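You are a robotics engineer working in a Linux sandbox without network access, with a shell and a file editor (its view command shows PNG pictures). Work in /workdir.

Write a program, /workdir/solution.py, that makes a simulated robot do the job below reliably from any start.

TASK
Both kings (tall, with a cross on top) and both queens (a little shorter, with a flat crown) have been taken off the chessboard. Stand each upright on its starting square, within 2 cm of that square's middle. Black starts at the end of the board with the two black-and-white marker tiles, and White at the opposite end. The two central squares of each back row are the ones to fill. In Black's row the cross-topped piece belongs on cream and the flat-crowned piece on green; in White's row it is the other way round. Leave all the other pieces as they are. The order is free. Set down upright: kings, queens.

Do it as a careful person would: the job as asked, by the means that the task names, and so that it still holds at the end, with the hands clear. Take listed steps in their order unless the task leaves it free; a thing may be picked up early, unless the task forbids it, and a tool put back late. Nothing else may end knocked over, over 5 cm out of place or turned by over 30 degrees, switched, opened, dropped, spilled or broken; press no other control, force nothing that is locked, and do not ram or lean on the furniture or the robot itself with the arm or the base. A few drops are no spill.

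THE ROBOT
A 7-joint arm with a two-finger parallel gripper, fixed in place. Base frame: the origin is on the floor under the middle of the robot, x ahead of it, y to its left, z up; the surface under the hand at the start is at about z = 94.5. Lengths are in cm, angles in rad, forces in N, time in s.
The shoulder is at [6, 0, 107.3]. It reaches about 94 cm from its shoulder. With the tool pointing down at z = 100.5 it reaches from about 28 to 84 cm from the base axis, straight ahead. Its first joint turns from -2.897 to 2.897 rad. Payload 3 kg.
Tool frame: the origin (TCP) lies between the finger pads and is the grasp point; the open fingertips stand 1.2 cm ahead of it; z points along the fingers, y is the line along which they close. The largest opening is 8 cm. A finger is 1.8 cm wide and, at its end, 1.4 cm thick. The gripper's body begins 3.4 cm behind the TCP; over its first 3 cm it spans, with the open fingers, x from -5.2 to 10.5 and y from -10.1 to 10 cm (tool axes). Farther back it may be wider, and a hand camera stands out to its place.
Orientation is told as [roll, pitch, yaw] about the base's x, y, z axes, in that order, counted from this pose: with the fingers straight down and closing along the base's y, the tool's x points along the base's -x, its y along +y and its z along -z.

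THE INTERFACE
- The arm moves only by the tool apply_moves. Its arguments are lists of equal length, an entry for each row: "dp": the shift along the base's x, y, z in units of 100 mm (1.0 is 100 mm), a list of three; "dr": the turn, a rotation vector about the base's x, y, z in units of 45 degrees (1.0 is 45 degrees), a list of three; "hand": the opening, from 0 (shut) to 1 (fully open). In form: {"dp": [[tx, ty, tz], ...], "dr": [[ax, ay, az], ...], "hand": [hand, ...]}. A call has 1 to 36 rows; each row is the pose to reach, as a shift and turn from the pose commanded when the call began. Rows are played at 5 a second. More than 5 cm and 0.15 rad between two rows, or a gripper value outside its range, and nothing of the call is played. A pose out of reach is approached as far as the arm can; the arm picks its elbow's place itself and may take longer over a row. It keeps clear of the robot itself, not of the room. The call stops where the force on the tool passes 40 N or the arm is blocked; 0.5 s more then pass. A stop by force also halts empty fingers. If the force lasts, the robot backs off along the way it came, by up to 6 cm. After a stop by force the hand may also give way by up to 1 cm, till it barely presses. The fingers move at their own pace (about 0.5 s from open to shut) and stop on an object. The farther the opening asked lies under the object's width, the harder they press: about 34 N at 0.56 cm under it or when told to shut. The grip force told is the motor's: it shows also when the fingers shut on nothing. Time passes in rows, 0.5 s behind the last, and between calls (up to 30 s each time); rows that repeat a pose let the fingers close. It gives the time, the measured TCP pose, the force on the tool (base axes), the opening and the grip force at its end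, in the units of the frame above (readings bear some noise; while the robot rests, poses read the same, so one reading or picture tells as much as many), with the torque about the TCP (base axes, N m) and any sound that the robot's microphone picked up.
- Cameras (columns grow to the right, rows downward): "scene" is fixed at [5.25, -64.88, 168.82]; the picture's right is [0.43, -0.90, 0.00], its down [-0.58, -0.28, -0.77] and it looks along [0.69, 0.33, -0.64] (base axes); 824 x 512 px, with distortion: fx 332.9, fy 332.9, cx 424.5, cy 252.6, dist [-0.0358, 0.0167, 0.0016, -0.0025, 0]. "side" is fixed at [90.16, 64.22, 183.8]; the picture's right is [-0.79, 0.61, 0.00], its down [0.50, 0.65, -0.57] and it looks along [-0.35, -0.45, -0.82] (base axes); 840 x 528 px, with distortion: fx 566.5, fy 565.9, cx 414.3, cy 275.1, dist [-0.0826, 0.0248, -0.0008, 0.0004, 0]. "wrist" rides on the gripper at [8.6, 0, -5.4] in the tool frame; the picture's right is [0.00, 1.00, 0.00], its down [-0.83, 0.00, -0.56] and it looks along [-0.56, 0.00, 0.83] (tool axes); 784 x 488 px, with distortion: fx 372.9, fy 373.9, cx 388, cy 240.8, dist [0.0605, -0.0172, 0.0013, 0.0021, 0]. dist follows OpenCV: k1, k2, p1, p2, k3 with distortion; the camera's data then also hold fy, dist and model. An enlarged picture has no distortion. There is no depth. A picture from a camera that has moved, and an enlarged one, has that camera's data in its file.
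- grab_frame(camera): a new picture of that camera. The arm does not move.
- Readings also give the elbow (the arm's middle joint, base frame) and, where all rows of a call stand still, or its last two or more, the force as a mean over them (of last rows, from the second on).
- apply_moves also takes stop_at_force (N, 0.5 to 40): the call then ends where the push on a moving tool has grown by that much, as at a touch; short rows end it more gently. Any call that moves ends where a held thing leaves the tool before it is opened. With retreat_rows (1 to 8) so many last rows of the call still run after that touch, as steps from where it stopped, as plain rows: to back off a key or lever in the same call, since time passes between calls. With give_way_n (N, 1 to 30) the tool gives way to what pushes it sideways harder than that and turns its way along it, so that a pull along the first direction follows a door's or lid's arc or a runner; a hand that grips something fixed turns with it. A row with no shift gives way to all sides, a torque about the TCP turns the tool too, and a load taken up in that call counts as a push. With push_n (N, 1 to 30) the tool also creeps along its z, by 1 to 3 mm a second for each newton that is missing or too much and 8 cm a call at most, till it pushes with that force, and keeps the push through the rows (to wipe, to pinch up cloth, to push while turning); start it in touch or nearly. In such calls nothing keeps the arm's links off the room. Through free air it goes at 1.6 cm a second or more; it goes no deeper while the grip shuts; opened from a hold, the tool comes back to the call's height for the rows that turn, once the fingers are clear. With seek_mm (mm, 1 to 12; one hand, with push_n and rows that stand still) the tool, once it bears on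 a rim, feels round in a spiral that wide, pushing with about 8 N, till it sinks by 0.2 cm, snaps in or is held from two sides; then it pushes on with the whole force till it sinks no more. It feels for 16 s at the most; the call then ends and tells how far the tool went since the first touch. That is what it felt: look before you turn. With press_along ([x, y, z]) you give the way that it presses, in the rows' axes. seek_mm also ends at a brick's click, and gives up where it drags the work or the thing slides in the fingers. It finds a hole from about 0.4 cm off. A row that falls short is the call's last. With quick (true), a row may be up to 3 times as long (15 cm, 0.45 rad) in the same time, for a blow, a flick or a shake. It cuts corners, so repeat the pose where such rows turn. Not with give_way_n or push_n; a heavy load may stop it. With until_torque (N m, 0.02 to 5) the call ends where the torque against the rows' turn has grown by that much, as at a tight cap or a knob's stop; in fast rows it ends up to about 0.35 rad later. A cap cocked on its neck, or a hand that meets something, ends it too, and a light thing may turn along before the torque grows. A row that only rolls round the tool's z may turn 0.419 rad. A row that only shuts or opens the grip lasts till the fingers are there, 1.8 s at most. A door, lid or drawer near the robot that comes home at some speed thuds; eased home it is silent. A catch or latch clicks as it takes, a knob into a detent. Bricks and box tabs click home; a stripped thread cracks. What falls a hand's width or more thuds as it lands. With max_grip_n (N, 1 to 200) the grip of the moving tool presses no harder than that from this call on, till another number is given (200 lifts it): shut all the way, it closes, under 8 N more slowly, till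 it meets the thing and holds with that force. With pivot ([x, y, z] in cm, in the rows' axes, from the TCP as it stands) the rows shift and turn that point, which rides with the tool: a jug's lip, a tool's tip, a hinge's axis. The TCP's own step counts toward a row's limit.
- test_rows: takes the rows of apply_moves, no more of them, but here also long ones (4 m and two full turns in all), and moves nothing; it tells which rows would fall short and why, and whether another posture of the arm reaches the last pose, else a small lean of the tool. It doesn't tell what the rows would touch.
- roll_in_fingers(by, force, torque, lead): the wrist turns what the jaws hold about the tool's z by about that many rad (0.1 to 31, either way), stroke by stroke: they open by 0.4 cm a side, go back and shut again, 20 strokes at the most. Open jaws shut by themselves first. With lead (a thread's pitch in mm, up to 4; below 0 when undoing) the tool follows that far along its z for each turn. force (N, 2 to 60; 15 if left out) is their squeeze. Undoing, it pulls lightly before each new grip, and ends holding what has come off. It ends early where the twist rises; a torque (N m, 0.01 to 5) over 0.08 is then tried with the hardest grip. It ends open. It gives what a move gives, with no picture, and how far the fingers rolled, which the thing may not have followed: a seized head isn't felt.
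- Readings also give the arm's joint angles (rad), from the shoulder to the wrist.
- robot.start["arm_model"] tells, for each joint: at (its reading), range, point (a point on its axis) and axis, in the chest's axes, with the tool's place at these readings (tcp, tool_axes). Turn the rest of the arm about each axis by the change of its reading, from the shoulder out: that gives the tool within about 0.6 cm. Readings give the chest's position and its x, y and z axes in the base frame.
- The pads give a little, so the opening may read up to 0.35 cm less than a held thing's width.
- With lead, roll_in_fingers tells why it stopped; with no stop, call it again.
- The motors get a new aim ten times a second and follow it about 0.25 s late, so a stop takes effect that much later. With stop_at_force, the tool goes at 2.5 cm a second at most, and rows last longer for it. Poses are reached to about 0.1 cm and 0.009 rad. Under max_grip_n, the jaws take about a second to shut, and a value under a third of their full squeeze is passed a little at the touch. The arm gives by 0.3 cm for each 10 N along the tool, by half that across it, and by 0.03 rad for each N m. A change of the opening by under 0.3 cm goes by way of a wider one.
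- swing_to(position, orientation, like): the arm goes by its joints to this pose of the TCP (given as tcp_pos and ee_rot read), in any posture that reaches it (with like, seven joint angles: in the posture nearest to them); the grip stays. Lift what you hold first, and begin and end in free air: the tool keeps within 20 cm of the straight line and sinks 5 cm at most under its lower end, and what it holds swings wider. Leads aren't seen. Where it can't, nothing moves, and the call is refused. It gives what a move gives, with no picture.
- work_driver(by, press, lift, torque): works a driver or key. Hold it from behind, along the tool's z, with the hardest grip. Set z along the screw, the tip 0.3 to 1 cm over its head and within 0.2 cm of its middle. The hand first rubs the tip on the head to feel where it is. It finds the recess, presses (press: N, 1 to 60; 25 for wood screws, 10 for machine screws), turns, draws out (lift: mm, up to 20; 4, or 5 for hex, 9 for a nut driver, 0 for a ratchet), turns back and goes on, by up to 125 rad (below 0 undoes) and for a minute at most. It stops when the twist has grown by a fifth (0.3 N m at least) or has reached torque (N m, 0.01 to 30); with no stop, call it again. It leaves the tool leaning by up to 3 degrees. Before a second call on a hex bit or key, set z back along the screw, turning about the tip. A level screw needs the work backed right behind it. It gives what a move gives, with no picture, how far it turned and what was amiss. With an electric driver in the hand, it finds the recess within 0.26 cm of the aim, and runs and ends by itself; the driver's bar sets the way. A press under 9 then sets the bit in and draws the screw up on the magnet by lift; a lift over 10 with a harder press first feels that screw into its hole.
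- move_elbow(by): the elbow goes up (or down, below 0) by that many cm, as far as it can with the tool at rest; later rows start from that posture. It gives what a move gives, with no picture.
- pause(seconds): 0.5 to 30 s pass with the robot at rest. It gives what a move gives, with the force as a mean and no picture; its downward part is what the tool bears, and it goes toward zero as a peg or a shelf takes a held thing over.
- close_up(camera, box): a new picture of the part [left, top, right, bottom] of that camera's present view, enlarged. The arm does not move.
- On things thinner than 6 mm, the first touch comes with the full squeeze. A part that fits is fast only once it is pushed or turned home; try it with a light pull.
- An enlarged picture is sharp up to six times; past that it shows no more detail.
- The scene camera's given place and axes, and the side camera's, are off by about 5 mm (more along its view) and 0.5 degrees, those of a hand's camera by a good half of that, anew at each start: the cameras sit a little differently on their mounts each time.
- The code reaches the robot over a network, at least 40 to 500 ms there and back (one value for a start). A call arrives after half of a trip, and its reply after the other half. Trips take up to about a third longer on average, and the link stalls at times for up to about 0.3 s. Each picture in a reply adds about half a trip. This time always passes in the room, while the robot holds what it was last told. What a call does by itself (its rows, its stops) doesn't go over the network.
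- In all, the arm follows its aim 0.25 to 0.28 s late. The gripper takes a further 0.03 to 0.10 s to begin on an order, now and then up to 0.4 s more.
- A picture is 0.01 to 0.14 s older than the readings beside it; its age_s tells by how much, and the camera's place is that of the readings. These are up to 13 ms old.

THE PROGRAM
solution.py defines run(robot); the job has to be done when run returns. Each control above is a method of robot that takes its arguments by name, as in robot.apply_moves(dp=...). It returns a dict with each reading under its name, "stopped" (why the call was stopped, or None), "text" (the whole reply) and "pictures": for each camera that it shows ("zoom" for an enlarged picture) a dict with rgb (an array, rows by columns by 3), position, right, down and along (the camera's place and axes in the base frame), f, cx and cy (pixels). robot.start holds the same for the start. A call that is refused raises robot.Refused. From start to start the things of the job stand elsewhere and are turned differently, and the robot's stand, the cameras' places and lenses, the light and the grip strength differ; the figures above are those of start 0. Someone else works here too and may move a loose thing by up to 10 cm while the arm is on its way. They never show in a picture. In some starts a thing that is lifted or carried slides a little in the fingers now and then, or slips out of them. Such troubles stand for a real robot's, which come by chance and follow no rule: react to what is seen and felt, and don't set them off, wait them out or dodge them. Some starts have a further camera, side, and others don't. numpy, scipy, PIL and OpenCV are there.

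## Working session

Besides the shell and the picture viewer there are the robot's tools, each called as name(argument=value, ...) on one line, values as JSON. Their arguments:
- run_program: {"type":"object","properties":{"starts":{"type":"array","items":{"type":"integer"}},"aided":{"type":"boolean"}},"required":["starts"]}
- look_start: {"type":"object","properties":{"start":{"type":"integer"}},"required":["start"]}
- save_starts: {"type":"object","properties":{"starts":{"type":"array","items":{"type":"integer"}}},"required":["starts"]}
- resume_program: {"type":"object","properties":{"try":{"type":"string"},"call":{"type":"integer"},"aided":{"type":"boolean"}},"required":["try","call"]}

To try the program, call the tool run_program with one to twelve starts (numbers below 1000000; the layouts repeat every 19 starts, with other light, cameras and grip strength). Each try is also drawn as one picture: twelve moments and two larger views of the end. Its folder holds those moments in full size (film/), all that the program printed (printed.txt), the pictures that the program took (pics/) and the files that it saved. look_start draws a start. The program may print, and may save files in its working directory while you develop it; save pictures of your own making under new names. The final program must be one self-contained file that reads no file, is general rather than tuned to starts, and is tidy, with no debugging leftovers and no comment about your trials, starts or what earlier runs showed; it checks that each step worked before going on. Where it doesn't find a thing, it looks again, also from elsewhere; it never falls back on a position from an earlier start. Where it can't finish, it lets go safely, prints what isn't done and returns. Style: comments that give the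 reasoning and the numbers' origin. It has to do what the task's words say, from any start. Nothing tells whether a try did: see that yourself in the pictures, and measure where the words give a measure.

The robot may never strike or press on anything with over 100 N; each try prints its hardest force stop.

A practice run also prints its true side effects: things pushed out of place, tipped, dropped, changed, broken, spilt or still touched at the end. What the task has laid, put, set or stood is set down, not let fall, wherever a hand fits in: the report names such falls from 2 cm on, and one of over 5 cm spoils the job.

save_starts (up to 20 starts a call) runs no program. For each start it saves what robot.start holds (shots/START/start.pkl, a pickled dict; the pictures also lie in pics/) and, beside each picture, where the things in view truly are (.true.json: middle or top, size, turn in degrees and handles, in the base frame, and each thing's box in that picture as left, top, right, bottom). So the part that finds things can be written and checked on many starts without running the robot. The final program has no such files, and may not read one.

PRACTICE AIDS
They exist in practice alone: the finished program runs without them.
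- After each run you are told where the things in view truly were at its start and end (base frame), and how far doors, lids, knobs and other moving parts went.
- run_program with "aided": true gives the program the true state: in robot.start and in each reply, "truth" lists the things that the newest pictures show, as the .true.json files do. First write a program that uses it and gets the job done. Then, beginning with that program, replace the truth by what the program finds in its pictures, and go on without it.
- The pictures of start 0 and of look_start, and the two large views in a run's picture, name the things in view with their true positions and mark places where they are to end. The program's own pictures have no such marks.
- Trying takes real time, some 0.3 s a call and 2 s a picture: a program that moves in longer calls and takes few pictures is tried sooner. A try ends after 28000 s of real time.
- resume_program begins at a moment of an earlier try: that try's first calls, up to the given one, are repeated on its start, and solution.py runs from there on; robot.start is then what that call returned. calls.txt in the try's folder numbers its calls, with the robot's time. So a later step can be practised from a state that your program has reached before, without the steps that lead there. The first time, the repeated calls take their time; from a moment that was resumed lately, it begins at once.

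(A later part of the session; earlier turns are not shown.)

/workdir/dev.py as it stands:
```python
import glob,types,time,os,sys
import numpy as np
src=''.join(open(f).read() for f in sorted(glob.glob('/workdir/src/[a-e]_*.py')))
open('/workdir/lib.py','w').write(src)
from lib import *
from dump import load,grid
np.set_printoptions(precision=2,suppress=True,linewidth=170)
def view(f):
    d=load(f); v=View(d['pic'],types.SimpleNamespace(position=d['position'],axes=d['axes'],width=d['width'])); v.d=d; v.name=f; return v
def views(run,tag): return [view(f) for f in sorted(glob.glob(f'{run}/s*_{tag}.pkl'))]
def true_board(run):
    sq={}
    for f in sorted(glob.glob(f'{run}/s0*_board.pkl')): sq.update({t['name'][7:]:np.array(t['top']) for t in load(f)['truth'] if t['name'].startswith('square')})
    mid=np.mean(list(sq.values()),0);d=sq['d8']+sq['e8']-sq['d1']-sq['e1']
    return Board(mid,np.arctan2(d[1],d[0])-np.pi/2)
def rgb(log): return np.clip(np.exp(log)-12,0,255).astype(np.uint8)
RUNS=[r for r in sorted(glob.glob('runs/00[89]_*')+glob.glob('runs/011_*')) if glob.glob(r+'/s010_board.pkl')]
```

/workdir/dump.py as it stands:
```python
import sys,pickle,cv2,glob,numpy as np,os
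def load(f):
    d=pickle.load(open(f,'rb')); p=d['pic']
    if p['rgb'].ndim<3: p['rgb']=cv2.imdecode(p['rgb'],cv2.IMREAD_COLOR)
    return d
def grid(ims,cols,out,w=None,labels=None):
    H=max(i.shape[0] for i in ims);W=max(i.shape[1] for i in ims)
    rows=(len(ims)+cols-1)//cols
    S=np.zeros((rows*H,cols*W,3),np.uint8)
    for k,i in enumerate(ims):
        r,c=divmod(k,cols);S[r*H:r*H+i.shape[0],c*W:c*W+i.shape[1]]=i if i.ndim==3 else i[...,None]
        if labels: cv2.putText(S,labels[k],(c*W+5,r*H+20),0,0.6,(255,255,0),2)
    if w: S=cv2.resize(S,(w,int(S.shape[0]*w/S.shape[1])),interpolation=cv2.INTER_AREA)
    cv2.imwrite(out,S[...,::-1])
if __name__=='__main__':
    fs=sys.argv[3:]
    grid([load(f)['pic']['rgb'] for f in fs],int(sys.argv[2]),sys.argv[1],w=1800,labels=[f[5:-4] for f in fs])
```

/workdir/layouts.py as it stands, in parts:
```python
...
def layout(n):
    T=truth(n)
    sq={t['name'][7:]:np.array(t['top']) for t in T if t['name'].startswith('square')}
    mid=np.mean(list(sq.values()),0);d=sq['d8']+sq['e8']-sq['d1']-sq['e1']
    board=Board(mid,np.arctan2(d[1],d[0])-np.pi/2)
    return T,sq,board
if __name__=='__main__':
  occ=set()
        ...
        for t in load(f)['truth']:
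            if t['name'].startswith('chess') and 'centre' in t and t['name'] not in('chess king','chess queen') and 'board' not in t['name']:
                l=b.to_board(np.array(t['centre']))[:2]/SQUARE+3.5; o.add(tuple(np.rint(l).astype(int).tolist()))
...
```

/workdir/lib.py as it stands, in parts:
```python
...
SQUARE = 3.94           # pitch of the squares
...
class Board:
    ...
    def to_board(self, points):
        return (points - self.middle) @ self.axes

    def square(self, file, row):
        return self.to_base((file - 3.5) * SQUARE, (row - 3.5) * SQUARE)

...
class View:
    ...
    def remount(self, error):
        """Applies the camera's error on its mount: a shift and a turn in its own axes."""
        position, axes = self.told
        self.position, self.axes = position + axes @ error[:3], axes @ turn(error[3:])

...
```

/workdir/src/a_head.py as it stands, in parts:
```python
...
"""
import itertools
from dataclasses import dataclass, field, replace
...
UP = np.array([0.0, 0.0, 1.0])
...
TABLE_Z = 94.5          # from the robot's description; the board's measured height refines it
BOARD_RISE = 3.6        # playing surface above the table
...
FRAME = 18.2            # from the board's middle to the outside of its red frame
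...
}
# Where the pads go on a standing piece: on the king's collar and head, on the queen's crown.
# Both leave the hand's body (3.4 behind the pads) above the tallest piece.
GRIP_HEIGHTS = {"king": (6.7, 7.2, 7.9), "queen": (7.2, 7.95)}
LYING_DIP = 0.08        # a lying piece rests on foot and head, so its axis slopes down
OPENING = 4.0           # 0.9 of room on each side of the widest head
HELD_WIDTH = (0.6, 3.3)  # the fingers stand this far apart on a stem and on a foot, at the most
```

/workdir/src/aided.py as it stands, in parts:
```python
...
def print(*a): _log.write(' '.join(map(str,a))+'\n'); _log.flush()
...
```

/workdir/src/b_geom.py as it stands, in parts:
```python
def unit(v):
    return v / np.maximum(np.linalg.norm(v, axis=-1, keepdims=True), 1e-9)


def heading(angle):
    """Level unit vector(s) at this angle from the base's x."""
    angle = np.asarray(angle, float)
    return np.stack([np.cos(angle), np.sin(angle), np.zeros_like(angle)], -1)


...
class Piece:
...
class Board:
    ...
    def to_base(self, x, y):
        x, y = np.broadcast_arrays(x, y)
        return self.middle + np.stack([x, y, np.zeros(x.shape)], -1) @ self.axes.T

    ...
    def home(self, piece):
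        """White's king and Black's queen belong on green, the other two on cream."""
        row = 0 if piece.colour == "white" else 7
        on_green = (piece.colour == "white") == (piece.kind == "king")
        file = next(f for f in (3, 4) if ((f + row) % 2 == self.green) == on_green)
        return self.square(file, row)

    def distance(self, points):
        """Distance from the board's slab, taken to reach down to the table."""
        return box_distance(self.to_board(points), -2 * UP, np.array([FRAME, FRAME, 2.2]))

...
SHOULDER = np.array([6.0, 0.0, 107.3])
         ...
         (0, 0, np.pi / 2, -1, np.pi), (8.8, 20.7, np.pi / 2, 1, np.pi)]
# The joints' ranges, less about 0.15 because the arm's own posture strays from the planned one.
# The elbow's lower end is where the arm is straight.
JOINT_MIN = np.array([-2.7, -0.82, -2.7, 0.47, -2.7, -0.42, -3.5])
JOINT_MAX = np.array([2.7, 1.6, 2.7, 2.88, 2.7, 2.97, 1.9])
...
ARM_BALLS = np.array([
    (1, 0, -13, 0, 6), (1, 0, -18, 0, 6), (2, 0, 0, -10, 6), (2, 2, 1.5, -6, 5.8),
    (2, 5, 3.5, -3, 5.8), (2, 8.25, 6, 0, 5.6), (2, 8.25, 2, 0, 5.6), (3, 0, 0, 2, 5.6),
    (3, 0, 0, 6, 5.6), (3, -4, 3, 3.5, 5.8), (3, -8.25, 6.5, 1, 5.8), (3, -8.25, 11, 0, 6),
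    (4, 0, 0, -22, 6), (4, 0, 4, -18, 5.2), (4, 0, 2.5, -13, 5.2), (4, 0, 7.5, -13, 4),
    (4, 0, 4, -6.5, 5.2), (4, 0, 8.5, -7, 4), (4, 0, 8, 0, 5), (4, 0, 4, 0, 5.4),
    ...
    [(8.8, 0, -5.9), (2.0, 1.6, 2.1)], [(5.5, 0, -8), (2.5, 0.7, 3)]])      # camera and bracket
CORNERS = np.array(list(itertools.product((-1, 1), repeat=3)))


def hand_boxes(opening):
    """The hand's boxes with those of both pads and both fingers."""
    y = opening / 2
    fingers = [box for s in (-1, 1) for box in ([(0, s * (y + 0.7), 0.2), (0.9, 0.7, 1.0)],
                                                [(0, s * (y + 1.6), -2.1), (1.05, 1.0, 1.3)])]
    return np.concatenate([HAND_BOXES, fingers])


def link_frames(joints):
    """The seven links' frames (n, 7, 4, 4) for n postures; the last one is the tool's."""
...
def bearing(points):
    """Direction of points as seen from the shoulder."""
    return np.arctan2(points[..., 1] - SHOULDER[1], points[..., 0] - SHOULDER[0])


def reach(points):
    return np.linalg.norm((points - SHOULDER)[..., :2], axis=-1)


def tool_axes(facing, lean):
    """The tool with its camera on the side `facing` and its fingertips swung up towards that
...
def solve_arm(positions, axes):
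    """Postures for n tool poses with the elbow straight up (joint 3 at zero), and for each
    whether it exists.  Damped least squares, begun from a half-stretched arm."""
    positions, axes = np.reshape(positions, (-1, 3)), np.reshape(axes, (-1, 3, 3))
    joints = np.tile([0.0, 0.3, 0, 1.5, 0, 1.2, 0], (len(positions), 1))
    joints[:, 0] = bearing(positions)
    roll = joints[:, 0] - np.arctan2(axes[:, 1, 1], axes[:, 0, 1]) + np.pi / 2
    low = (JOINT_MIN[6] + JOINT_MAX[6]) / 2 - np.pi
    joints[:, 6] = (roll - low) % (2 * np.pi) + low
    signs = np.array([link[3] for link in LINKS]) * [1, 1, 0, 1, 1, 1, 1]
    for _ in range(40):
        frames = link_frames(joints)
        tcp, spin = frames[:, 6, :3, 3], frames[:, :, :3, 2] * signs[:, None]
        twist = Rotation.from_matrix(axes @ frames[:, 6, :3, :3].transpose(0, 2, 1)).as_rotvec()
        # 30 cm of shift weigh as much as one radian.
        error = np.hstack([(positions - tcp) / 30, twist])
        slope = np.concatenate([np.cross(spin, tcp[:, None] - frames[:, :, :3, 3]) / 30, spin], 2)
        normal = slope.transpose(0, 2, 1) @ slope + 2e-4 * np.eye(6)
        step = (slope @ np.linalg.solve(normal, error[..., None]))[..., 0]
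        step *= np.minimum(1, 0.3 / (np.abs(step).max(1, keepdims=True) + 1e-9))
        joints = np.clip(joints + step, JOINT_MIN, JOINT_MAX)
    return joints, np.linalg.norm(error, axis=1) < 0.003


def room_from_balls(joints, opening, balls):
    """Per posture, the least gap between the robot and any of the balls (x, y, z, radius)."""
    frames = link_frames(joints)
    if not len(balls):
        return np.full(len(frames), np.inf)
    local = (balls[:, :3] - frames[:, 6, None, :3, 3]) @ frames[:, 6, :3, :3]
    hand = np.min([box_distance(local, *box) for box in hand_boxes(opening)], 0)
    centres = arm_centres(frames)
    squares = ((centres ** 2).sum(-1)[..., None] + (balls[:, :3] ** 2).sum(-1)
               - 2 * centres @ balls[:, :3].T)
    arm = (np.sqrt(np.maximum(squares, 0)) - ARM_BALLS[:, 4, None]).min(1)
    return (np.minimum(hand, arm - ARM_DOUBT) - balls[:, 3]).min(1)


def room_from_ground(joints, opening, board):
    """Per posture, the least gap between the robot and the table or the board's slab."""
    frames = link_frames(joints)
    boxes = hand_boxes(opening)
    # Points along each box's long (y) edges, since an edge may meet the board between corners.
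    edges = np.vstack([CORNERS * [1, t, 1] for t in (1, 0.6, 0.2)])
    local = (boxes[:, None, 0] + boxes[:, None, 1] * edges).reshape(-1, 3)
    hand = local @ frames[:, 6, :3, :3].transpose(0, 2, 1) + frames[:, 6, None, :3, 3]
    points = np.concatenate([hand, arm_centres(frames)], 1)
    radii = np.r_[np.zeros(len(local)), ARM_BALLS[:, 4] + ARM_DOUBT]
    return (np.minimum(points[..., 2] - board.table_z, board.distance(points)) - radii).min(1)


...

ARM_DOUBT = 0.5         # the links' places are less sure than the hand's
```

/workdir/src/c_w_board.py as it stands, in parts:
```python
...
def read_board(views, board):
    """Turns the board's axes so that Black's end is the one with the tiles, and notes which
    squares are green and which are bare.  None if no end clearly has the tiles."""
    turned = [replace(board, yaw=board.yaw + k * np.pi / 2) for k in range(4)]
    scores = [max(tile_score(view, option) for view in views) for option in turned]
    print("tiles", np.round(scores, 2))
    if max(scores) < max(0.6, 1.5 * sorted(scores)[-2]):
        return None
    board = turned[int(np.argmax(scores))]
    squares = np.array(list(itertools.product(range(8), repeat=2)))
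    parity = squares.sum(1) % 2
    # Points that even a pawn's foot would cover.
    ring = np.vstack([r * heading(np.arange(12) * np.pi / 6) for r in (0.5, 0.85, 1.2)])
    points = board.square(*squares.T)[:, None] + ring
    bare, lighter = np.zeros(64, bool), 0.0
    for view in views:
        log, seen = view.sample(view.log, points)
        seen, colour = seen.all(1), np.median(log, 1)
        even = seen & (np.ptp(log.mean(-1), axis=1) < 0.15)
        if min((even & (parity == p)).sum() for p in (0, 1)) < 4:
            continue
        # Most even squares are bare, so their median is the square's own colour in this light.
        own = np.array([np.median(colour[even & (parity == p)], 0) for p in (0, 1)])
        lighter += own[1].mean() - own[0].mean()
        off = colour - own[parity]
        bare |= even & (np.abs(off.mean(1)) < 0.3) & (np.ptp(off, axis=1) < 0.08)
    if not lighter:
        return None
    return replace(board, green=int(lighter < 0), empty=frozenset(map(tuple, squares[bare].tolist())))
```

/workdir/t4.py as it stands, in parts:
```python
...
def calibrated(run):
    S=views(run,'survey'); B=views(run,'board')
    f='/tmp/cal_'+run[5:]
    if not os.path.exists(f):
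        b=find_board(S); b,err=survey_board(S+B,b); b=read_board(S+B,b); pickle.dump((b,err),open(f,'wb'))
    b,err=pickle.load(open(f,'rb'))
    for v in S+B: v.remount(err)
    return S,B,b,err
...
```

```bash
cd /workdir; mkdir -p bak; cp -r src bak/src_ctx2
python3 - <<'EOF'
import re
def sub(path, old, new):
    s=open(path).read(); assert s.count(old)==1,(path,old,s.count(old)); open(path,'w').write(s.replace(old,new))

# ---- head
sub('src/a_head.py','''# Where the pads go on a standing piece: on the king's collar and head, on the queen's crown.
# Both leave the hand's body (3.4 behind the pads) above the tallest piece.
GRIP_HEIGHTS = {"king": (6.7, 7.2, 7.9), "queen": (7.2, 7.95)}
LYING_DIP = 0.08        # a lying piece rests on foot and head, so its axis slopes down
OPENING = 4.0           # 0.9 of room on each side of the widest head
HELD_WIDTH = (0.6, 3.3)  # the fingers stand this far apart on a stem and on a foot, at the most
''','''LYING_DIP = 0.08        # a lying piece rests on foot and head, so its axis slopes down
''')
# ---- geometry
sub('src/b_geom.py','JOINT_MIN = np.array([-2.7, -0.82, -2.7,','JOINT_MIN = np.array([-2.7, -1.0, -2.7,')
sub('src/b_geom.py','''# The joints' ranges, less about 0.15 because the arm's own posture strays from the planned one.
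# The elbow's lower end is where the arm is straight.
''','''# The joints' ranges, less about 0.15 because the arm's own posture strays from the planned one.
# The shoulder leans back only as far as near grips need; the elbow ends where the arm is straight.
''')
sub('src/b_geom.py','''CORNERS = np.array(list(itertools.product((-1, 1), repeat=3)))
''','''ARM_DOUBT = 0.5         # the links' places are less sure than the hand's
CORNERS = np.array(list(itertools.product((-1, 1), repeat=3)))
''')
s=open('src/b_geom.py').read()
i=s.index('    for _ in range(40):\n        frames = link_frames(joints)'); j=s.index('def room_from_balls')
s=s[:i]+'''    found = np.zeros(len(joints), bool)
    for _ in range(40):
        left = np.flatnonzero(~found)
        if not len(left):
            break
        frames = link_frames(joints[left])
        tcp, spin = frames[:, 6, :3, 3], frames[:, :, :3, 2] * signs[:, None]
        twist = Rotation.from_matrix(axes[left] @ frames[:, 6, :3, :3].transpose(0, 2, 1))
        # 30 cm of shift weigh as much as one radian.
        error = np.hstack([(positions[left] - tcp) / 30, twist.as_rotvec()])
        found[left] = np.linalg.norm(error, axis=1) < 0.001
        slope = np.concatenate([np.cross(spin, tcp[:, None] - frames[:, :, :3, 3]) / 30, spin], 2)
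        normal = slope.transpose(0, 2, 1) @ slope + 2e-4 * np.eye(6)
        step = (slope @ np.linalg.solve(normal, error[..., None]))[..., 0]
        step *= np.minimum(1, 0.3 / (np.abs(step).max(1, keepdims=True) + 1e-9))
        joints[left] = np.clip(joints[left] + step, JOINT_MIN, JOINT_MAX)
    return joints, found & (joints[:, 1] >= farthest_back(joints[:, 0]))


def farthest_back(first_joint):
    """How far the shoulder may lean back.  A mast stands behind the robot on its left, so the
    elbow has less room when the arm points to the front right."""
    return np.where((first_joint > -1.4) & (first_joint < -0.45), -0.82, JOINT_MIN[1])


def arm_centres(frames):
    links = frames[:, ARM_BALLS[:, 0].astype(int)]
    return (links[..., :3, :3] @ ARM_BALLS[:, 1:4, None])[..., 0] + links[..., :3, 3]


def body_points(joints, opening):
    """Per posture, points on the hand and in the arm, and how far the robot reaches round each."""
    frames, boxes = link_frames(joints), hand_boxes(opening)
    # Points along each box's long (y) edges, since an edge may meet the board between corners.
    edges = np.vstack([CORNERS * [1, t, 1] for t in (1, 0.6, 0.2)])
    local = (boxes[:, None, 0] + boxes[:, None, 1] * edges).reshape(-1, 3)
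    hand = local @ frames[:, 6, :3, :3].transpose(0, 2, 1) + frames[:, 6, None, :3, 3]
    return (np.concatenate([hand, arm_centres(frames)], 1),
            np.r_[np.zeros(len(local)), ARM_BALLS[:, 4] + ARM_DOUBT])


def lowest(joints):
    """Per posture, the height above the table of the robot's lowest part.  Within 30 cm of the
    shoulder there is only the upper arm, which can't get much higher and isn't counted."""
    points, radii = body_points(joints, 8.0)
    near = np.linalg.norm(points - SHOULDER, axis=-1) < 30
    return np.where(near & (radii > 0), np.inf, points[..., 2] - radii).min(1) - TABLE_Z


def room_from_ground(joints, opening, board):
    """Per posture, the least gap between the robot and the table or the board's slab."""
    points, radii = body_points(joints, opening)
    return (np.minimum(points[..., 2] - board.table_z, board.distance(points)) - radii).min(1)


'''+s[j:s.index('def room_from_ground')].rstrip()+'\n'
open('src/b_geom.py','w').write(s)
# ---- board
s=open('src/c_w_board.py').read()
s=''.join(l for l in s.splitlines(True) if not l.startswith('    print('))
s=s.replace('max(0.6, 1.5 * sorted(scores)[-2]):','max(0.6, 1.3 * sorted(scores)[-2]):      # tiles score 1.5 or more')
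open('src/c_w_board.py','w').write(s)
EOF
cat > src/d_plan.py <<'EOF'


# ---------------------------------------------------------------------------------------------
# Planning
# ---------------------------------------------------------------------------------------------
OPENING = 4.0                   # 0.9 of room on each side of the widest head
CARRY_RISE = BOARD_RISE + 12.0  # a carried foot above the table: 2.3 over a king on the board
ENOUGH_ROOM = 1.5               # more than this is no safer: the hand is placed to about 0.2
REGRIP_COST = 0.45              # what a second grip must gain, in cm of room
# A grip is the pads' height along the piece and the hand's lean (degrees) from its axis.
# The lowest heights lie under the head's flare, which then can't slide through the pads, and
# just keep the hand's body (3.4 behind the pads) over the tallest piece.  Leaning adds reach.
GRIP_HEIGHTS = {"king": (6.7, 7.2, 7.9), "queen": (7.2, 7.95)}
LEANS = (-20, -10, 0, 10, 20, 25, 30, 35, 40, 45, 50, 55, 60)
# A lying piece is taken from nearly straight above, by its stem or under its head, and stood up
# with the hand nearly level.  Under 70 degrees the camera would touch the table at the taking.
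LYING_GRIPS = list(itertools.product((5.2, 7.1), (70, 75, 80, 85)))


@dataclass
class Way:
    """One way for the hand to come to a piece.  Its path has four points: at carrying height,
    just above the pieces' tops, nearly there, and at the grip."""
    grip: tuple
    axes: np.ndarray
    path: np.ndarray
    worth: float        # its room in cm, less what speaks against it


class Ways:
    """All ways that the arm can reach for a piece where it is, or where it is to be."""

    def __init__(self, piece, board, grips=None):
        if piece.standing:
            grips = grips or itertools.product(GRIP_HEIGHTS[piece.kind], LEANS)
            # A hand that leans far can only point away from the robot.
            grid = np.array([(height, lean, facing) for height, lean in grips for facing in
                             (range(-180, 180, 15) if lean < 20 else range(-48, 49, 8))], float)
            lean, facing = np.radians(grid[:, 1]), bearing(piece.foot) + np.radians(grid[:, 2])
            at = piece.point(grid[:, :1])
        else:
            grid = np.array(LYING_GRIPS, float)
            lean = np.radians(grid[:, 1] - 90) - LYING_DIP
            facing = np.full(len(grid), np.arctan2(piece.axis[1], piece.axis[0]))
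            at = piece.point(grid[:, :1])
            at[:, 2] = board.table_z + 1.75     # leaves the fingertips 0.3 over the table
        # Between the pieces on the board the way is straight up.  On the table a leaning hand
        # also draws back as it rises, since the arm reaches less far up there.
        back = heading(facing) * np.sin(lean)[:, None] * (8 if board.distance(piece.foot) > 0 else 0)
        top = np.c_[at[:, :2], board.table_z + CARRY_RISE + grid[:, 0]]
        path = np.stack([top - back, at + 5.5 * UP - 0.4 * back, at + 1.5 * UP, at], 1)
        axes = tool_axes(facing, lean)
        joints, found = solve_arm(path, np.repeat(axes, 4, 0))
        keep = found.reshape(-1, 4).all(1)
        self.grips, self.axes, self.path = grid[keep, :2], axes[keep], path[keep]
        self.feet = self.path - self.path[:, 3:] + piece.foot
        joints = joints.reshape(-1, 4, 7)[keep]
        self.joints = joints.reshape(-1, 7)
        self.fixed_room = np.minimum(
            room_from_ground(self.joints, OPENING, board) + (0 if piece.standing else 1),
            room_from_balls(self.joints, OPENING, board.balls())).reshape(-1, 4).min(1)
        # What speaks against a way, in cm of room: a leaning hand, a high grip, a stretched
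        # elbow, and a wrist turned far from the middle of its range.
        self.cost = (0.6 * np.abs(lean[keep]) + 1.5 * (self.grips[:, 0] - grid[:, 0].min())
                     + np.maximum(0.8 - joints[:, :, 3].min(1), 0)
                     + 0.04 * np.abs(joints[:, 3, 6] + 0.8))
        self.rooms = {}

    def room_from(self, other):
        """Each way's least gap from another king or queen."""
        key = (other.kind, *other.foot, *other.axis)
        if key not in self.rooms:
            balls = other.balls()
            gaps = room_from_balls(self.joints, OPENING, balls).reshape(-1, 4).min(1)
            # The held piece's foot travels the path too.  It is 1.6 wide, but needs 1 less of
            # room than the hand, since neighbours on the board stand as close as that.
            feet = np.concatenate([self.feet, (self.feet[:, 1:] + self.feet[:, :-1]) / 2], 1)
            passing = np.linalg.norm(feet[:, :, None] + 0.6 * UP - balls[:, :3], axis=-1)
            self.rooms[key] = np.minimum(gaps, (passing - balls[:, 3]).min((1, 2)) - 0.6)
        return self.rooms[key]

    def best(self, others, failed=()):
        """For each grip its best way, with these kings and queens about.  Ways like one that
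        has failed count for less, so that a new attempt differs."""
        room = np.min([self.fixed_room] + [self.room_from(other) for other in others], 0)
        worth = np.minimum(room, ENOUGH_ROOM) + 0.03 * np.minimum(room, 5) - self.cost
        for way in failed:
            worth -= 0.3 * ((np.linalg.norm(self.path[:, 3] - way.path[3], axis=1) < 1.5)
                            & (np.linalg.norm(self.axes - way.axes, axis=(1, 2)) < 0.5))
        best = {}
        for i in np.argsort(-worth):
            if room[i] > 0:
                grip = tuple(self.grips[i])
                best.setdefault(grip, Way(grip, self.axes[i], self.path[i], worth[i]))
        return best


def top_worth(ways):
    return max((way.worth for way in ways.values()), default=-np.inf)


def best_pair(takes, puts):
    """The worth and the ways of the best transfer.  Both ways have the same grip, so the piece
    arrives upright; the worse of the two counts, and their sum settles ties."""
    pairs = [(takes[grip], puts[grip]) for grip in takes if grip in puts]
    worths = [min(a.worth, b.worth) + 0.01 * (a.worth + b.worth) for a, b in pairs]
    return (max(worths), *pairs[np.argmax(worths)]) if pairs else (-np.inf, None, None)


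def choose_order(sources, targets, pieces, board):
    """The pieces that have ways in `sources`, in the order whose tightest steps are roomiest."""
    at_home = {p: replace(p, foot=board.home(p), axis=UP) for p in sources}

    @functools.cache
    def tightness(piece, done):
        others = [at_home[p] if p in done else p for p in pieces if p is not piece]
        return sum(np.exp(-2 * max(top_worth(ways[piece].best(others)), -5))
                   for ways in (sources, targets))

    def cost(order):
        # Among orders that are as good, near pieces go first and so leave the arm's way.
        return sum(tightness(p, frozenset(order[:i])) - 1e-4 * i * reach(p.foot)
                   for i, p in enumerate(order))

    return min(itertools.permutations(sources), key=cost)


def free_spots(piece, others, board, stands, views):
    """Spots on the table where a piece may be put down for a new grip, the best first.  The
    table is sure to be there between the board and the `stands` where pieces were found."""
    angles, radii = (a.ravel() for a in np.meshgrid(np.arange(-8, 9) * 0.07, np.arange(44, 80, 4)))
    spots = SHOULDER + radii[:, None] * heading(bearing(piece.foot) + angles)
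    spots[:, 2] = board.table_z
    sure = np.vstack([stands, board.to_base(*(FRAME * CORNERS[::2, :2].T))])
    hull = cv2.convexHull(sure[:, :2].astype(np.float32))
    outside = np.array([max(-cv2.pointPolygonTest(hull, spot[:2].tolist(), True), 0) for spot in spots])
    # The table's rim, a seam or a thing would show as edges from every side.
    disc = np.vstack([r * heading(np.arange(24) * np.pi / 12) for r in np.arange(0.5, 3.1, 0.5)])
    rough = np.ones(len(spots))
    for view in views:
        edges, seen = view.sample(view.edges, spots[:, None] + disc)
        rough = np.minimum(rough, np.where(seen.all(1), np.linalg.norm(edges.mean(1), axis=-1), 1))
    # The plate under the board stands out by up to 5 cm.
    free = (board.distance(spots) > 7) & (outside < 8) & (rough < 0.3)
    for other in others:
        free &= np.linalg.norm(spots - other.point(4.3), axis=1) > 10
    # At about 66 cm the hand can be upright as well as lean far.
    cost = 0.2 * outside + 5 * rough + 0.03 * np.abs(radii - 66) + np.abs(angles)
    return [spots[i] for i in np.argsort(cost) if free[i]]


def choose_transfer(piece, takes, puts, others, board, spots):
    """Where to bring the piece next, and the ways to take it and to put it there: its square,
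    or a free spot if two different grips do clearly better than one.  None if there is no way."""
    worth, take, put = best_pair(takes, puts)
    plan = take and (board.home(piece), take, put)
    enough = min(top_worth(takes), top_worth(puts)) - REGRIP_COST
    for spot in spots[:12]:
        if worth >= enough - 0.05:
            break
        there = replace(piece, foot=spot, axis=UP)
        downs = Ways(there, board, list(takes)).best(others)
        grips = [grip for grip in downs if downs[grip].worth > takes[grip].worth - 1]
        if grips:
            grip = max(grips, key=lambda grip: takes[grip].worth)
            onward = best_pair(Ways(there, board).best(others), puts)[0]
            if min(takes[grip].worth, onward) - REGRIP_COST > worth:
                worth = min(takes[grip].worth, onward) - REGRIP_COST
                plan = spot, takes[grip], downs[grip]
    return plan


# The hand camera's place in the tool's axes, and how far it looks aside from the fingers.
CAMERA_PLACE = np.array([8.6, 0.0, -5.4])
CAMERA_ASIDE = np.radians(34)
SAFE_HEIGHT = 22        # above the table: over the tallest thing on it, a box of 20 cm


def choose_look(targets, side, rise, distance, balls=np.zeros((0, 4)), earlier=()):
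    """The tool pose that shows the hand camera the target points, or None.  It comes as near as
    it can to the wished side (degrees; 0 is from the robot), rise and distance while it stays
    high, keeps the balls out of the line of sight and differs from the `earlier` views."""
    target = np.mean(targets, 0)
    grid = np.array(list(itertools.product(np.radians(np.arange(-180, 180, 15)),
                                           np.radians([-20, -10, 0, 10, 20]), (0, 5, 10, 15))))
    sides, rises = bearing(target) + np.radians(180 + side) + grid[:, 0], np.radians(rise) + grid[:, 1]
    sight = np.cos(rises)[:, None] * heading(sides) + np.sin(rises)[:, None] * UP
    axes = tool_axes(sides, rises + CAMERA_ASIDE - np.pi / 2)
    positions = target + (distance + grid[:, 2:]) * sight - axes @ CAMERA_PLACE
    joints, found = solve_arm(positions, axes)
    cost = np.abs(grid) @ [0.5, 2.0, 0.05] + np.maximum(0.8 - joints[:, 3], 0)
    for point in targets:
        offsets = balls[:, :3] - point
        aside = np.linalg.norm(np.cross(sight[:, None], offsets), axis=-1) - balls[:, 3]
        cost += 2 * ((aside < 0.6) & (sight @ offsets.T > 0)).any(1) / len(targets)
    for view in earlier:
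        cost += 3 * (sight @ unit(view.position - target) > np.cos(np.radians(30)))
    cost[~found | (lowest(joints) < SAFE_HEIGHT)] = np.inf
    best = np.argmin(cost)
    return (positions[best], axes[best]) if np.isfinite(cost[best]) else None
EOF
sed -i 's/^import itertools$/import functools\nimport itertools/' src/a_head.py
cat > t13.py <<'EOF'
from layouts import *
ROWS='xxx..x.x xxx..xxx .....xx. ...xx... ..x..... ...x.... xx..xxxx xxx..xxx'.split()
EMPTY=frozenset((f,r) for r in range(8) for f in range(8) if ROWS[r][f]=='.')
def setup(n):
    T,sq,b=layout(n); b.empty=EMPTY
    P=[t for t in T if t['name'] in('chess king','chess queen')]
    names=[('black','king'),('black','queen'),('white','king'),('white','queen')]
    assert [t['name'][6:] for t in P]==[k for c,k in names]
    return b,[Piece(c,k,np.array([*t['centre'][:2],94.5])) for (c,k),t in zip(names,P)]
class Flat:
    edges=None
    def sample(s,im,p): return np.zeros(p.shape[:-1]+(2,)),np.ones(p.shape[:-1],bool)
if __name__=='__main__':
  for n in map(int,sys.argv[1:]):
    b,pieces=setup(n); stands=[p.foot for p in pieces]; t0=time.time(); out=[]
    tg={p:Ways(replace(p,foot=b.home(p)),b) for p in pieces}
    for it in range(9):
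        todo=[p for p in pieces if np.linalg.norm(p.foot-b.home(p))>1]
        if not todo: break
        src={p:Ways(p,b) for p in todo}
        p=choose_order(src,tg,pieces,b)[0]; others=[o for o in pieces if o is not p]
        plan=choose_transfer(p,src[p].best(others),tg[p].best(others),others,b,free_spots(p,others,b,stands,[Flat()]))
        if not plan: out.append('NO PLAN '+p.name); break
        t,take,put=plan
        out.append(f"{p.colour[0]}{p.kind[0].upper()} {reach(p.foot):.0f}>{reach(t):.0f}{'' if t[2]>96 else 's'} h{take.grip[0]} l{take.grip[1]:.0f} {take.worth:.1f}/{put.worth:.1f}")
        p.foot=t
    print(n,f'{time.time()-t0:.0f}s',' | '.join(out))
EOF
python3 dev.py; (python3 t13.py 0 1 2 3 4 5 6 7 8 9 > /tmp/a.txt 2>&1 &  OMP_NUM_THREADS=1 python3 t13.py 10 11 12 13 14 15 16 17 18 > /tmp/b.txt 2>&1; wait); cat /tmp/a.txt /tmp/b.txt
```

```text
0 6s wQ 48>60 h7.2 l0 1.6/1.5 | wK 38>63 h6.7 l0 1.6/1.5 | bK 59>78 h7.2 l-20 0.7/-0.7 | bQ 80>75 h7.2 l20 1.4/1.0
1 6s wQ 28>53 h7.2 l10 1.5/1.4 | wK 62>56 h6.7 l0 1.6/1.5 | bQ 73>70 h7.2 l0 1.6/1.5 | bK 90>68s h6.7 l40 1.1/1.2 | bK 68>72 h6.7 l0 1.6/0.4
2 9s wQ 58>43 h7.2 l0 1.6/1.5 | wK 57>46 h6.7 l0 1.6/1.5 | bQ 87>68s h7.2 l30 1.3/1.3 | bQ 68>58 h7.2 l0 1.6/1.5 | bK 94>68s h6.7 l60 0.7/0.9 | bK 68>61 h6.7 l0 1.6/0.3
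3 6s wQ 33>45 h7.2 l0 1.6/1.5 | wK 60>49 h6.7 l0 1.6/1.5 | bQ 64>62 h7.2 l0 1.6/1.5 | bK 70>65 h6.7 l0 1.6/0.4
4 6s wQ 33>64 h7.2 l0 1.6/1.5 | bK 84>77 h7.2 l-20 0.4/-0.8 | wK 38>68 h6.7 l0 1.6/1.5 | bQ 88>68s h7.2 l30 1.2/1.3 | bQ 68>74 h7.2 l10 1.5/1.4
5 5s wQ 37>62 h7.2 l0 1.6/1.5 | wK 41>66 h6.7 l0 1.6/1.5 | bQ 83>74 h7.2 l20 1.3/1.0 | bK 82>77 h6.7 l20 1.4/-0.3
6 6s wQ 49>53 h7.2 l0 1.6/1.5 | bK 80>67 h6.7 l-20 1.4/-0.3 | wK 77>57 h6.7 l10 1.5/1.4 | bQ 86>68s h7.2 l25 1.3/1.3 | bQ 68>64 h7.2 l0 1.6/1.5
7 7s wQ 25>60s h7.2 l-20 1.4/1.4 | wK 35>55 h6.7 l0 1.6/1.5 | wQ 60>52 h7.2 l0 1.6/1.5 | bQ 69>69 h7.2 l0 1.6/1.5 | bK 91>68s h6.7 l45 1.1/1.2 | bK 68>72 h6.7 l0 1.6/0.3
8 8s wQ 52>53 h7.2 l0 1.6/1.5 | wK 70>57 h6.7 l0 1.6/1.5 | bK 82>68s h6.7 l-20 1.4/1.4 | bK 68>70 h6.7 l0 1.6/0.0 | bQ 89>68s h7.2 l35 1.2/1.2 | bQ 68>66 h7.2 l0 1.6/1.5
9 7s wQ 53>46 h7.2 l0 1.5/1.5 | bQ 47>61 h7.2 l0 1.6/1.5 | wK 50>50 h6.7 l0 1.6/1.5 | bK 86>68s h6.7 l25 1.3/1.3 | bK 68>63 h6.7 l0 1.6/0.2
10 6s wQ 43>47 h7.2 l0 1.6/1.5 | wK 56>50 h6.7 l0 1.6/1.5 | bQ 73>61 h7.2 l0 1.5/1.5 | bK 69>64 h6.7 l0 1.6/0.2
11 6s wQ 48>67 h7.2 l0 1.6/1.5 | bK 72>83 h7.2 l25 -0.3/-1.0 | bQ 76>79 h7.2 l20 1.4/1.0 | wK 78>68s h6.7 l-10 1.5/1.5 | wK 68>71 h6.7 l0 1.6/1.5
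12 6s wQ 32>53 h7.2 l0 1.6/1.5 | wK 52>57 h6.7 l0 1.6/1.5 | bQ 69>70 h7.2 l0 1.6/1.5 | bK 86>68s h6.7 l25 1.3/1.3 | bK 68>73 h6.7 l0 1.6/0.4
13 4s wK 69>74 h6.7 l10 1.5/1.4 | wQ 46>71 h7.2 l0 1.6/1.5 | bK 92>87 h7.9 l45 -0.8/-2.0 | bQ 48>84 h7.2 l30 1.3/0.1
14 6s wQ 36>48 h7.2 l0 1.6/1.5 | wK 63>52 h6.7 l0 1.6/1.5 | bK 76>65 h6.7 l-10 1.5/-0.0 | bQ 85>68s h7.2 l25 1.3/1.3 | bQ 68>62 h7.2 l0 1.6/1.5
15 6s bQ 67>73 h7.2 l0 1.5/1.4 | bK 71>69 h6.7 l0 1.6/0.3 | wQ 88>68s h7.2 l35 1.2/1.2 | wQ 68>79 h7.2 l20 1.4/1.1 | wK 70>75 h6.7 l10 1.5/1.3
16 7s wQ 43>42 h7.2 l0 1.6/1.5 | wK 56>46 h6.7 l0 1.6/1.5 | bK 62>60 h6.7 l0 1.6/0.4 | bQ 74>58 h7.2 l10 1.5/1.4
17 8s wQ 44>51 h7.2 l0 1.6/1.5 | wK 52>55 h6.7 l0 1.6/1.5 | bQ 80>65 h7.2 l20 1.3/1.1 | bK 84>68s h6.7 l-20 1.4/1.4 | bK 68>68 h6.7 l0 1.6/0.1
18 5s wQ 36>62 h7.2 l0 1.6/1.5 | wK 64>66 h6.7 l0 1.6/1.5 | bK 85>82 h7.2 l-20 0.5/-0.9 | bQ 90>68s h7.2 l35 1.2/1.2 | bQ 68>79 h7.2 l20 1.4/1.0
```

```bash
cd /workdir; cat > t14.py <<'EOF'
from layouts import *
import collections
K=collections.defaultdict(list)
for n in list(range(20))+[21,32,34,40,53,57,72,91,100,213,1004,5002]:
    T,sq,b=layout(n)
    for t in T:
        if t['name'].startswith('chess') and t['name'] not in('chess king','chess queen'):
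            l=b.to_board(np.array(t['centre']))[:2]/SQUARE+3.5; k=tuple(np.rint(l).astype(int).tolist())
            K[k,t['name']].append((n,round(t['yaw']-np.degrees(b.yaw))%360,np.round((l-k)*SQUARE,1).tolist(),t['size']))
for k in sorted(K): print('abcdefgh'[k[0][0]]+str(k[0][1]+1),k[1],len(K[k]),K[k][:3])
EOF
python3 t14.py; python3 dump.py /tmp/g.png 2 $(ls runs/011_start10/*hover.pkl | tail -4)
```

```text
a1 chess rook 22 [(0, 241, [0.0, 0.0], [3.0, 3.0, 7.1]), (1, 241, [0.0, 0.0], [3.0, 3.0, 7.1]), (2, 241, [0.0, 0.0], [3.0, 3.0, 7.1])]
a2 chess pawn 18 [(0, 285, [0.0, 0.2], [3.0, 2.9, 6.0]), (1, 285, [0.0, 0.2], [3.0, 2.9, 6.0]), (2, 285, [0.0, 0.2], [3.0, 2.9, 6.0])]
a7 chess pawn 7 [(0, 343, [0.1, -0.1], [3.0, 2.9, 6.0]), (4, 343, [0.1, -0.1], [3.0, 2.9, 6.0]), (8, 343, [-0.0, -0.1], [3.0, 2.9, 6.0])]
a8 chess rook 4 [(0, 89, [-0.1, -0.0], [3.0, 3.0, 7.1]), (4, 89, [-0.0, 0.0], [3.0, 3.0, 7.1]), (8, 89, [-0.1, -0.1], [3.0, 3.0, 7.1])]
b1 chess knight 23 [(0, 149, [-0.2, 0.2], [3.5, 3.0, 7.7]), (1, 149, [-0.2, 0.2], [3.5, 3.0, 7.7]), (2, 149, [-0.2, 0.2], [3.5, 3.0, 7.7])]
b2 chess pawn 19 [(0, 183, [0.2, 0.0], [3.0, 2.9, 6.0]), (1, 183, [0.2, 0.0], [3.0, 2.9, 6.0]), (2, 183, [0.2, 0.0], [3.0, 2.9, 6.0])]
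b7 chess pawn 3 [(4, 203, [0.3, 0.0], [3.0, 2.9, 6.0]), (8, 203, [0.3, -0.0], [3.0, 2.9, 6.0]), (14, 203, [0.3, -0.1], [3.0, 2.9, 6.0])]
b8 chess knight 2 [(4, 309, [0.3, -0.2], [3.5, 3.0, 7.7]), (14, 309, [0.3, -0.2], [3.5, 3.0, 7.7])]
c1 chess bishop 21 [(0, 180, [0.2, 0.1], [3.0, 3.0, 7.9]), (1, 180, [0.2, 0.1], [3.0, 3.0, 7.9]), (2, 180, [0.2, 0.1], [3.0, 3.0, 7.9])]
c2 chess pawn 17 [(0, 357, [0.0, 0.1], [3.0, 2.9, 6.0]), (1, 357, [0.0, 0.1], [3.0, 2.9, 6.0]), (2, 357, [0.0, 0.1], [3.0, 2.9, 6.0])]
c5 chess pawn 8 [(2, 332, [0.0, 0.1], [3.0, 2.9, 6.0]), (5, 332, [0.0, 0.1], [3.0, 2.9, 6.0]), (7, 332, [0.0, 0.1], [3.0, 2.9, 6.0])]
d4 chess pawn 6 [(2, 333, [0.1, 0.1], [3.0, 2.9, 6.0]), (5, 333, [0.1, 0.1], [3.0, 2.9, 6.0]), (7, 333, [0.1, 0.1], [3.0, 2.9, 6.0])]
e4 chess pawn 1 [(9, 57, [0.1, -0.1], [3.0, 2.9, 6.0])]
f1 chess bishop 10 [(1, 80, [-0.1, 0.1], [3.0, 3.0, 7.9]), (9, 80, [-0.1, 0.1], [3.0, 3.0, 7.9]), (10, 80, [-0.1, 0.1], [3.0, 3.0, 7.9])]
f2 chess pawn 7 [(1, 190, [0.1, 0.0], [3.0, 2.9, 6.0]), (9, 190, [0.1, 0.0], [3.0, 2.9, 6.0]), (10, 190, [0.1, 0.0], [3.0, 2.9, 6.0])]
f3 chess knight 1 [(9, 59, [0.1, 0.1], [3.5, 3.0, 7.7])]
f7 chess pawn 1 [(53, 301, [-0.1, 0.0], [3.0, 2.9, 6.0])]
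f8 chess bishop 2 [(53, 119, [0.1, -0.2], [3.0, 3.0, 7.9]), (91, 119, [0.1, -0.2], [3.0, 3.0, 7.9])]
g2 chess pawn 2 [(21, 89, [-0.1, -0.0], [3.0, 2.9, 6.0]), (40, 89, [-0.1, -0.0], [3.0, 2.9, 6.0])]
g7 chess pawn 2 [(53, 18, [-0.0, 0.1], [3.0, 2.9, 6.0]), (91, 18, [-0.0, 0.1], [3.0, 2.9, 6.0])]
g8 chess knight 2 [(53, 324, [0.2, -0.0], [3.5, 3.0, 7.7]), (91, 324, [0.2, -0.0], [3.5, 3.0, 7.7])]
h1 chess rook 3 [(10, 289, [-0.2, 0.0], [3.0, 3.0, 7.1]), (21, 289, [-0.2, 0.0], [3.0, 3.0, 7.1]), (40, 289, [-0.2, 0.0], [3.0, 3.0, 7.1])]
h2 chess pawn 2 [(40, 224, [-0.1, -0.0], [3.0, 2.9, 6.0]), (53, 224, [-0.1, 0.1], [3.0, 2.9, 6.0])]
h7 chess pawn 2 [(53, 325, [-0.0, -0.1], [3.0, 2.9, 6.0]), (91, 325, [-0.0, -0.1], [3.0, 2.9, 6.0])]
h8 chess rook 2 [(53, 50, [-0.2, -0.0], [3.0, 3.0, 7.1]), (91, 50, [-0.2, -0.0], [3.0, 3.0, 7.1])]Traceback (most recent call last):
  File "/workdir/t14.py", line 10, in <module>
    for k in sorted(K): print('abcdefgh'[k[0][0]]+str(k[0][1]+1),k[1],len(K[k]),K[k][:3])
                              ~~~~~~~~~~^^^^^^^^^
IndexError: string index out of range
```

View /tmp/g.png

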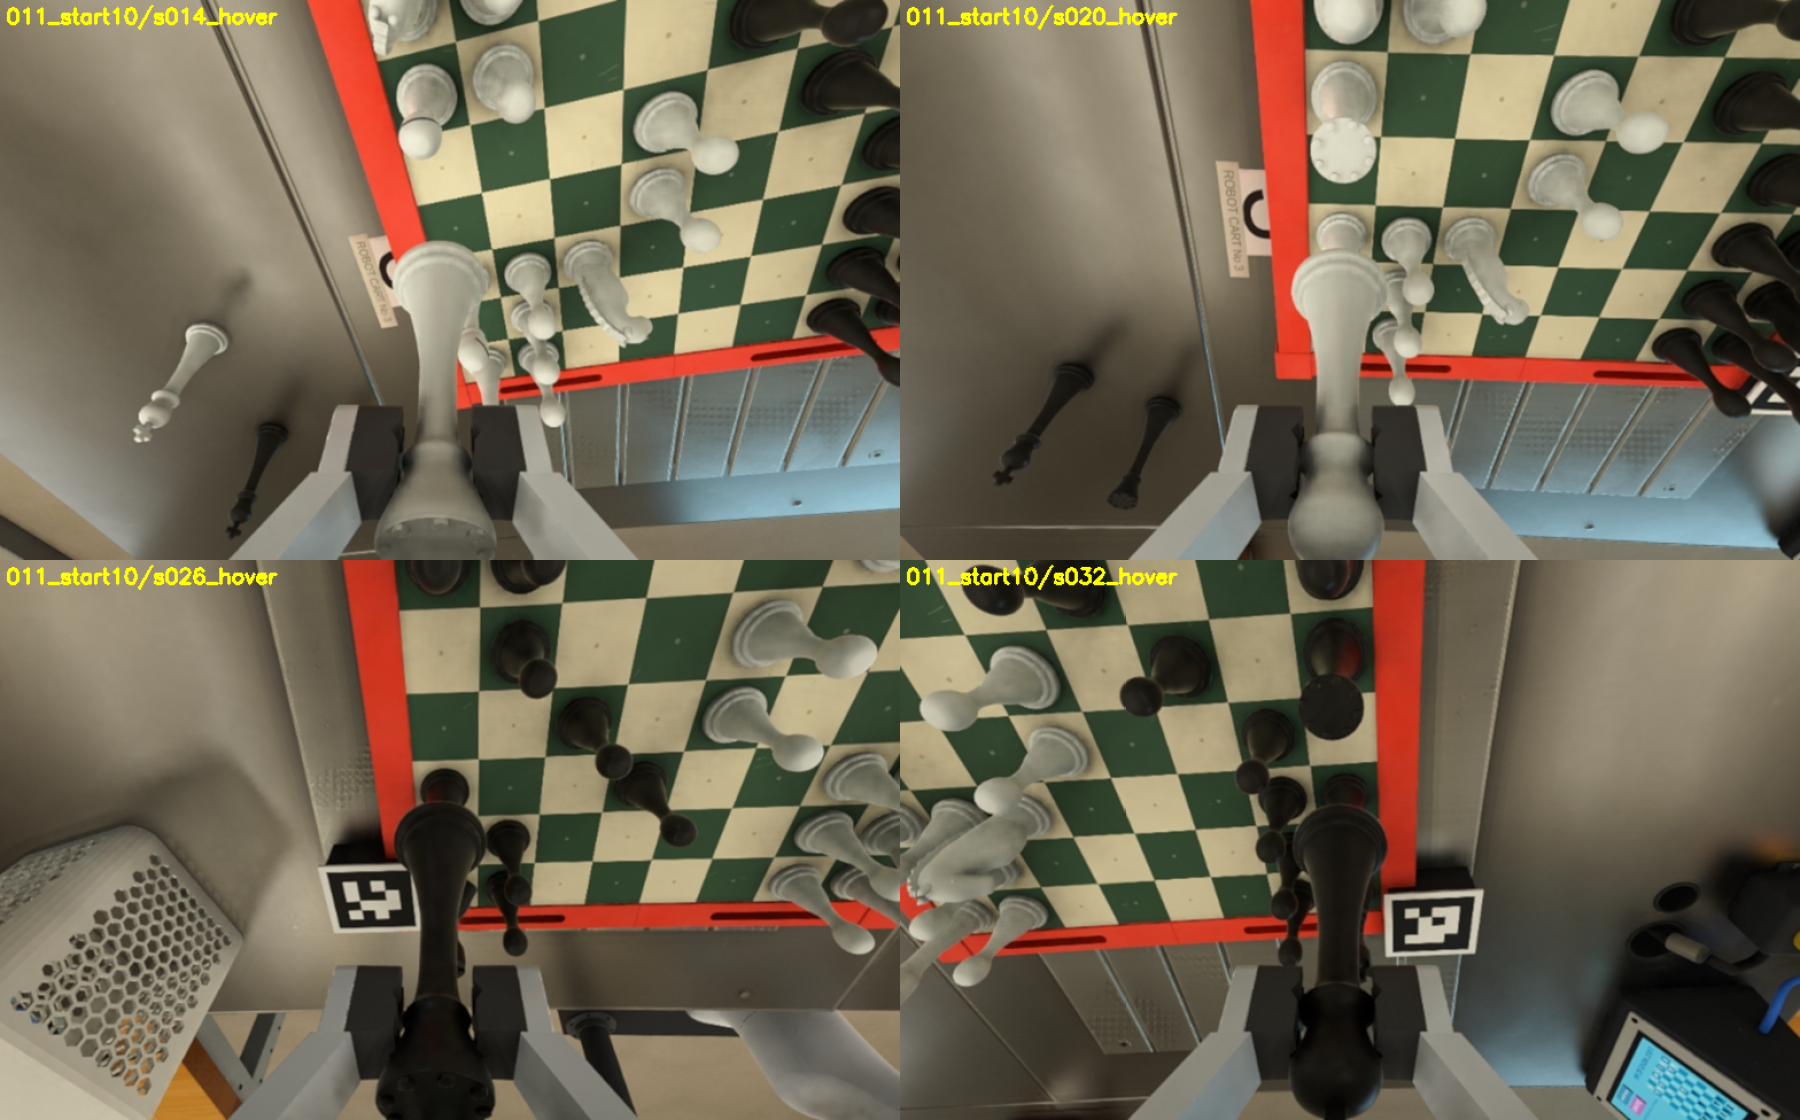

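```bash
cd /workdir; cat > t15.py <<'EOF'
from dev import *
from t4 import calibrated
run='runs/011_start10'
S,B,b,err=calibrated(run)
H=views(run,'placed')+views(run,'hover')+views(run,'look')+views(run,'low')
for v in H: v.remount(err)
ims=[];labels=[]
for name,sq in (('c1',(2,0)),('f1',(5,0)),('a1',(0,0)),('f3',(5,2)),('b1',(1,0)),('e4',(4,3))):
    foot=b.square(*sq)
    cand=[]
    for v in H+B+S:
        d=v.position-foot-4*UP; rise=np.degrees(np.arcsin(unit(d)[2]))
        _,seen=v.sample(v.log,foot+np.linspace(0,8,5)[:,None]*UP)
        if seen.all() and rise<52: cand.append((np.linalg.norm(d)+rise*0.3,v))
    for _,v in sorted(cand,key=lambda c:c[0])[:2]:
        ac=unit(np.cross(UP,foot-v.position))
        pts=foot+np.arange(-2.5,2.5,0.02)[None,:,None]*ac+np.arange(9.5,-0.5,-0.02)[:,None,None]*UP
        im=rgb(v.sample(v.log,pts)[0]).copy()
        for h in range(0,10): cv2.line(im,(0,int((9.5-h)/0.02)),(12,int((9.5-h)/0.02)),(255,255,0),1)
        for r in (-1,1): cv2.line(im,(int((2.5+r)/0.02),0),(int((2.5+r)/0.02),499),(0,255,255),1)
        ims.append(im); labels.append(name)
grid(ims,6,'/tmp/g.png',labels=labels)
EOF
python3 t15.py
```

```text
(no output)
```

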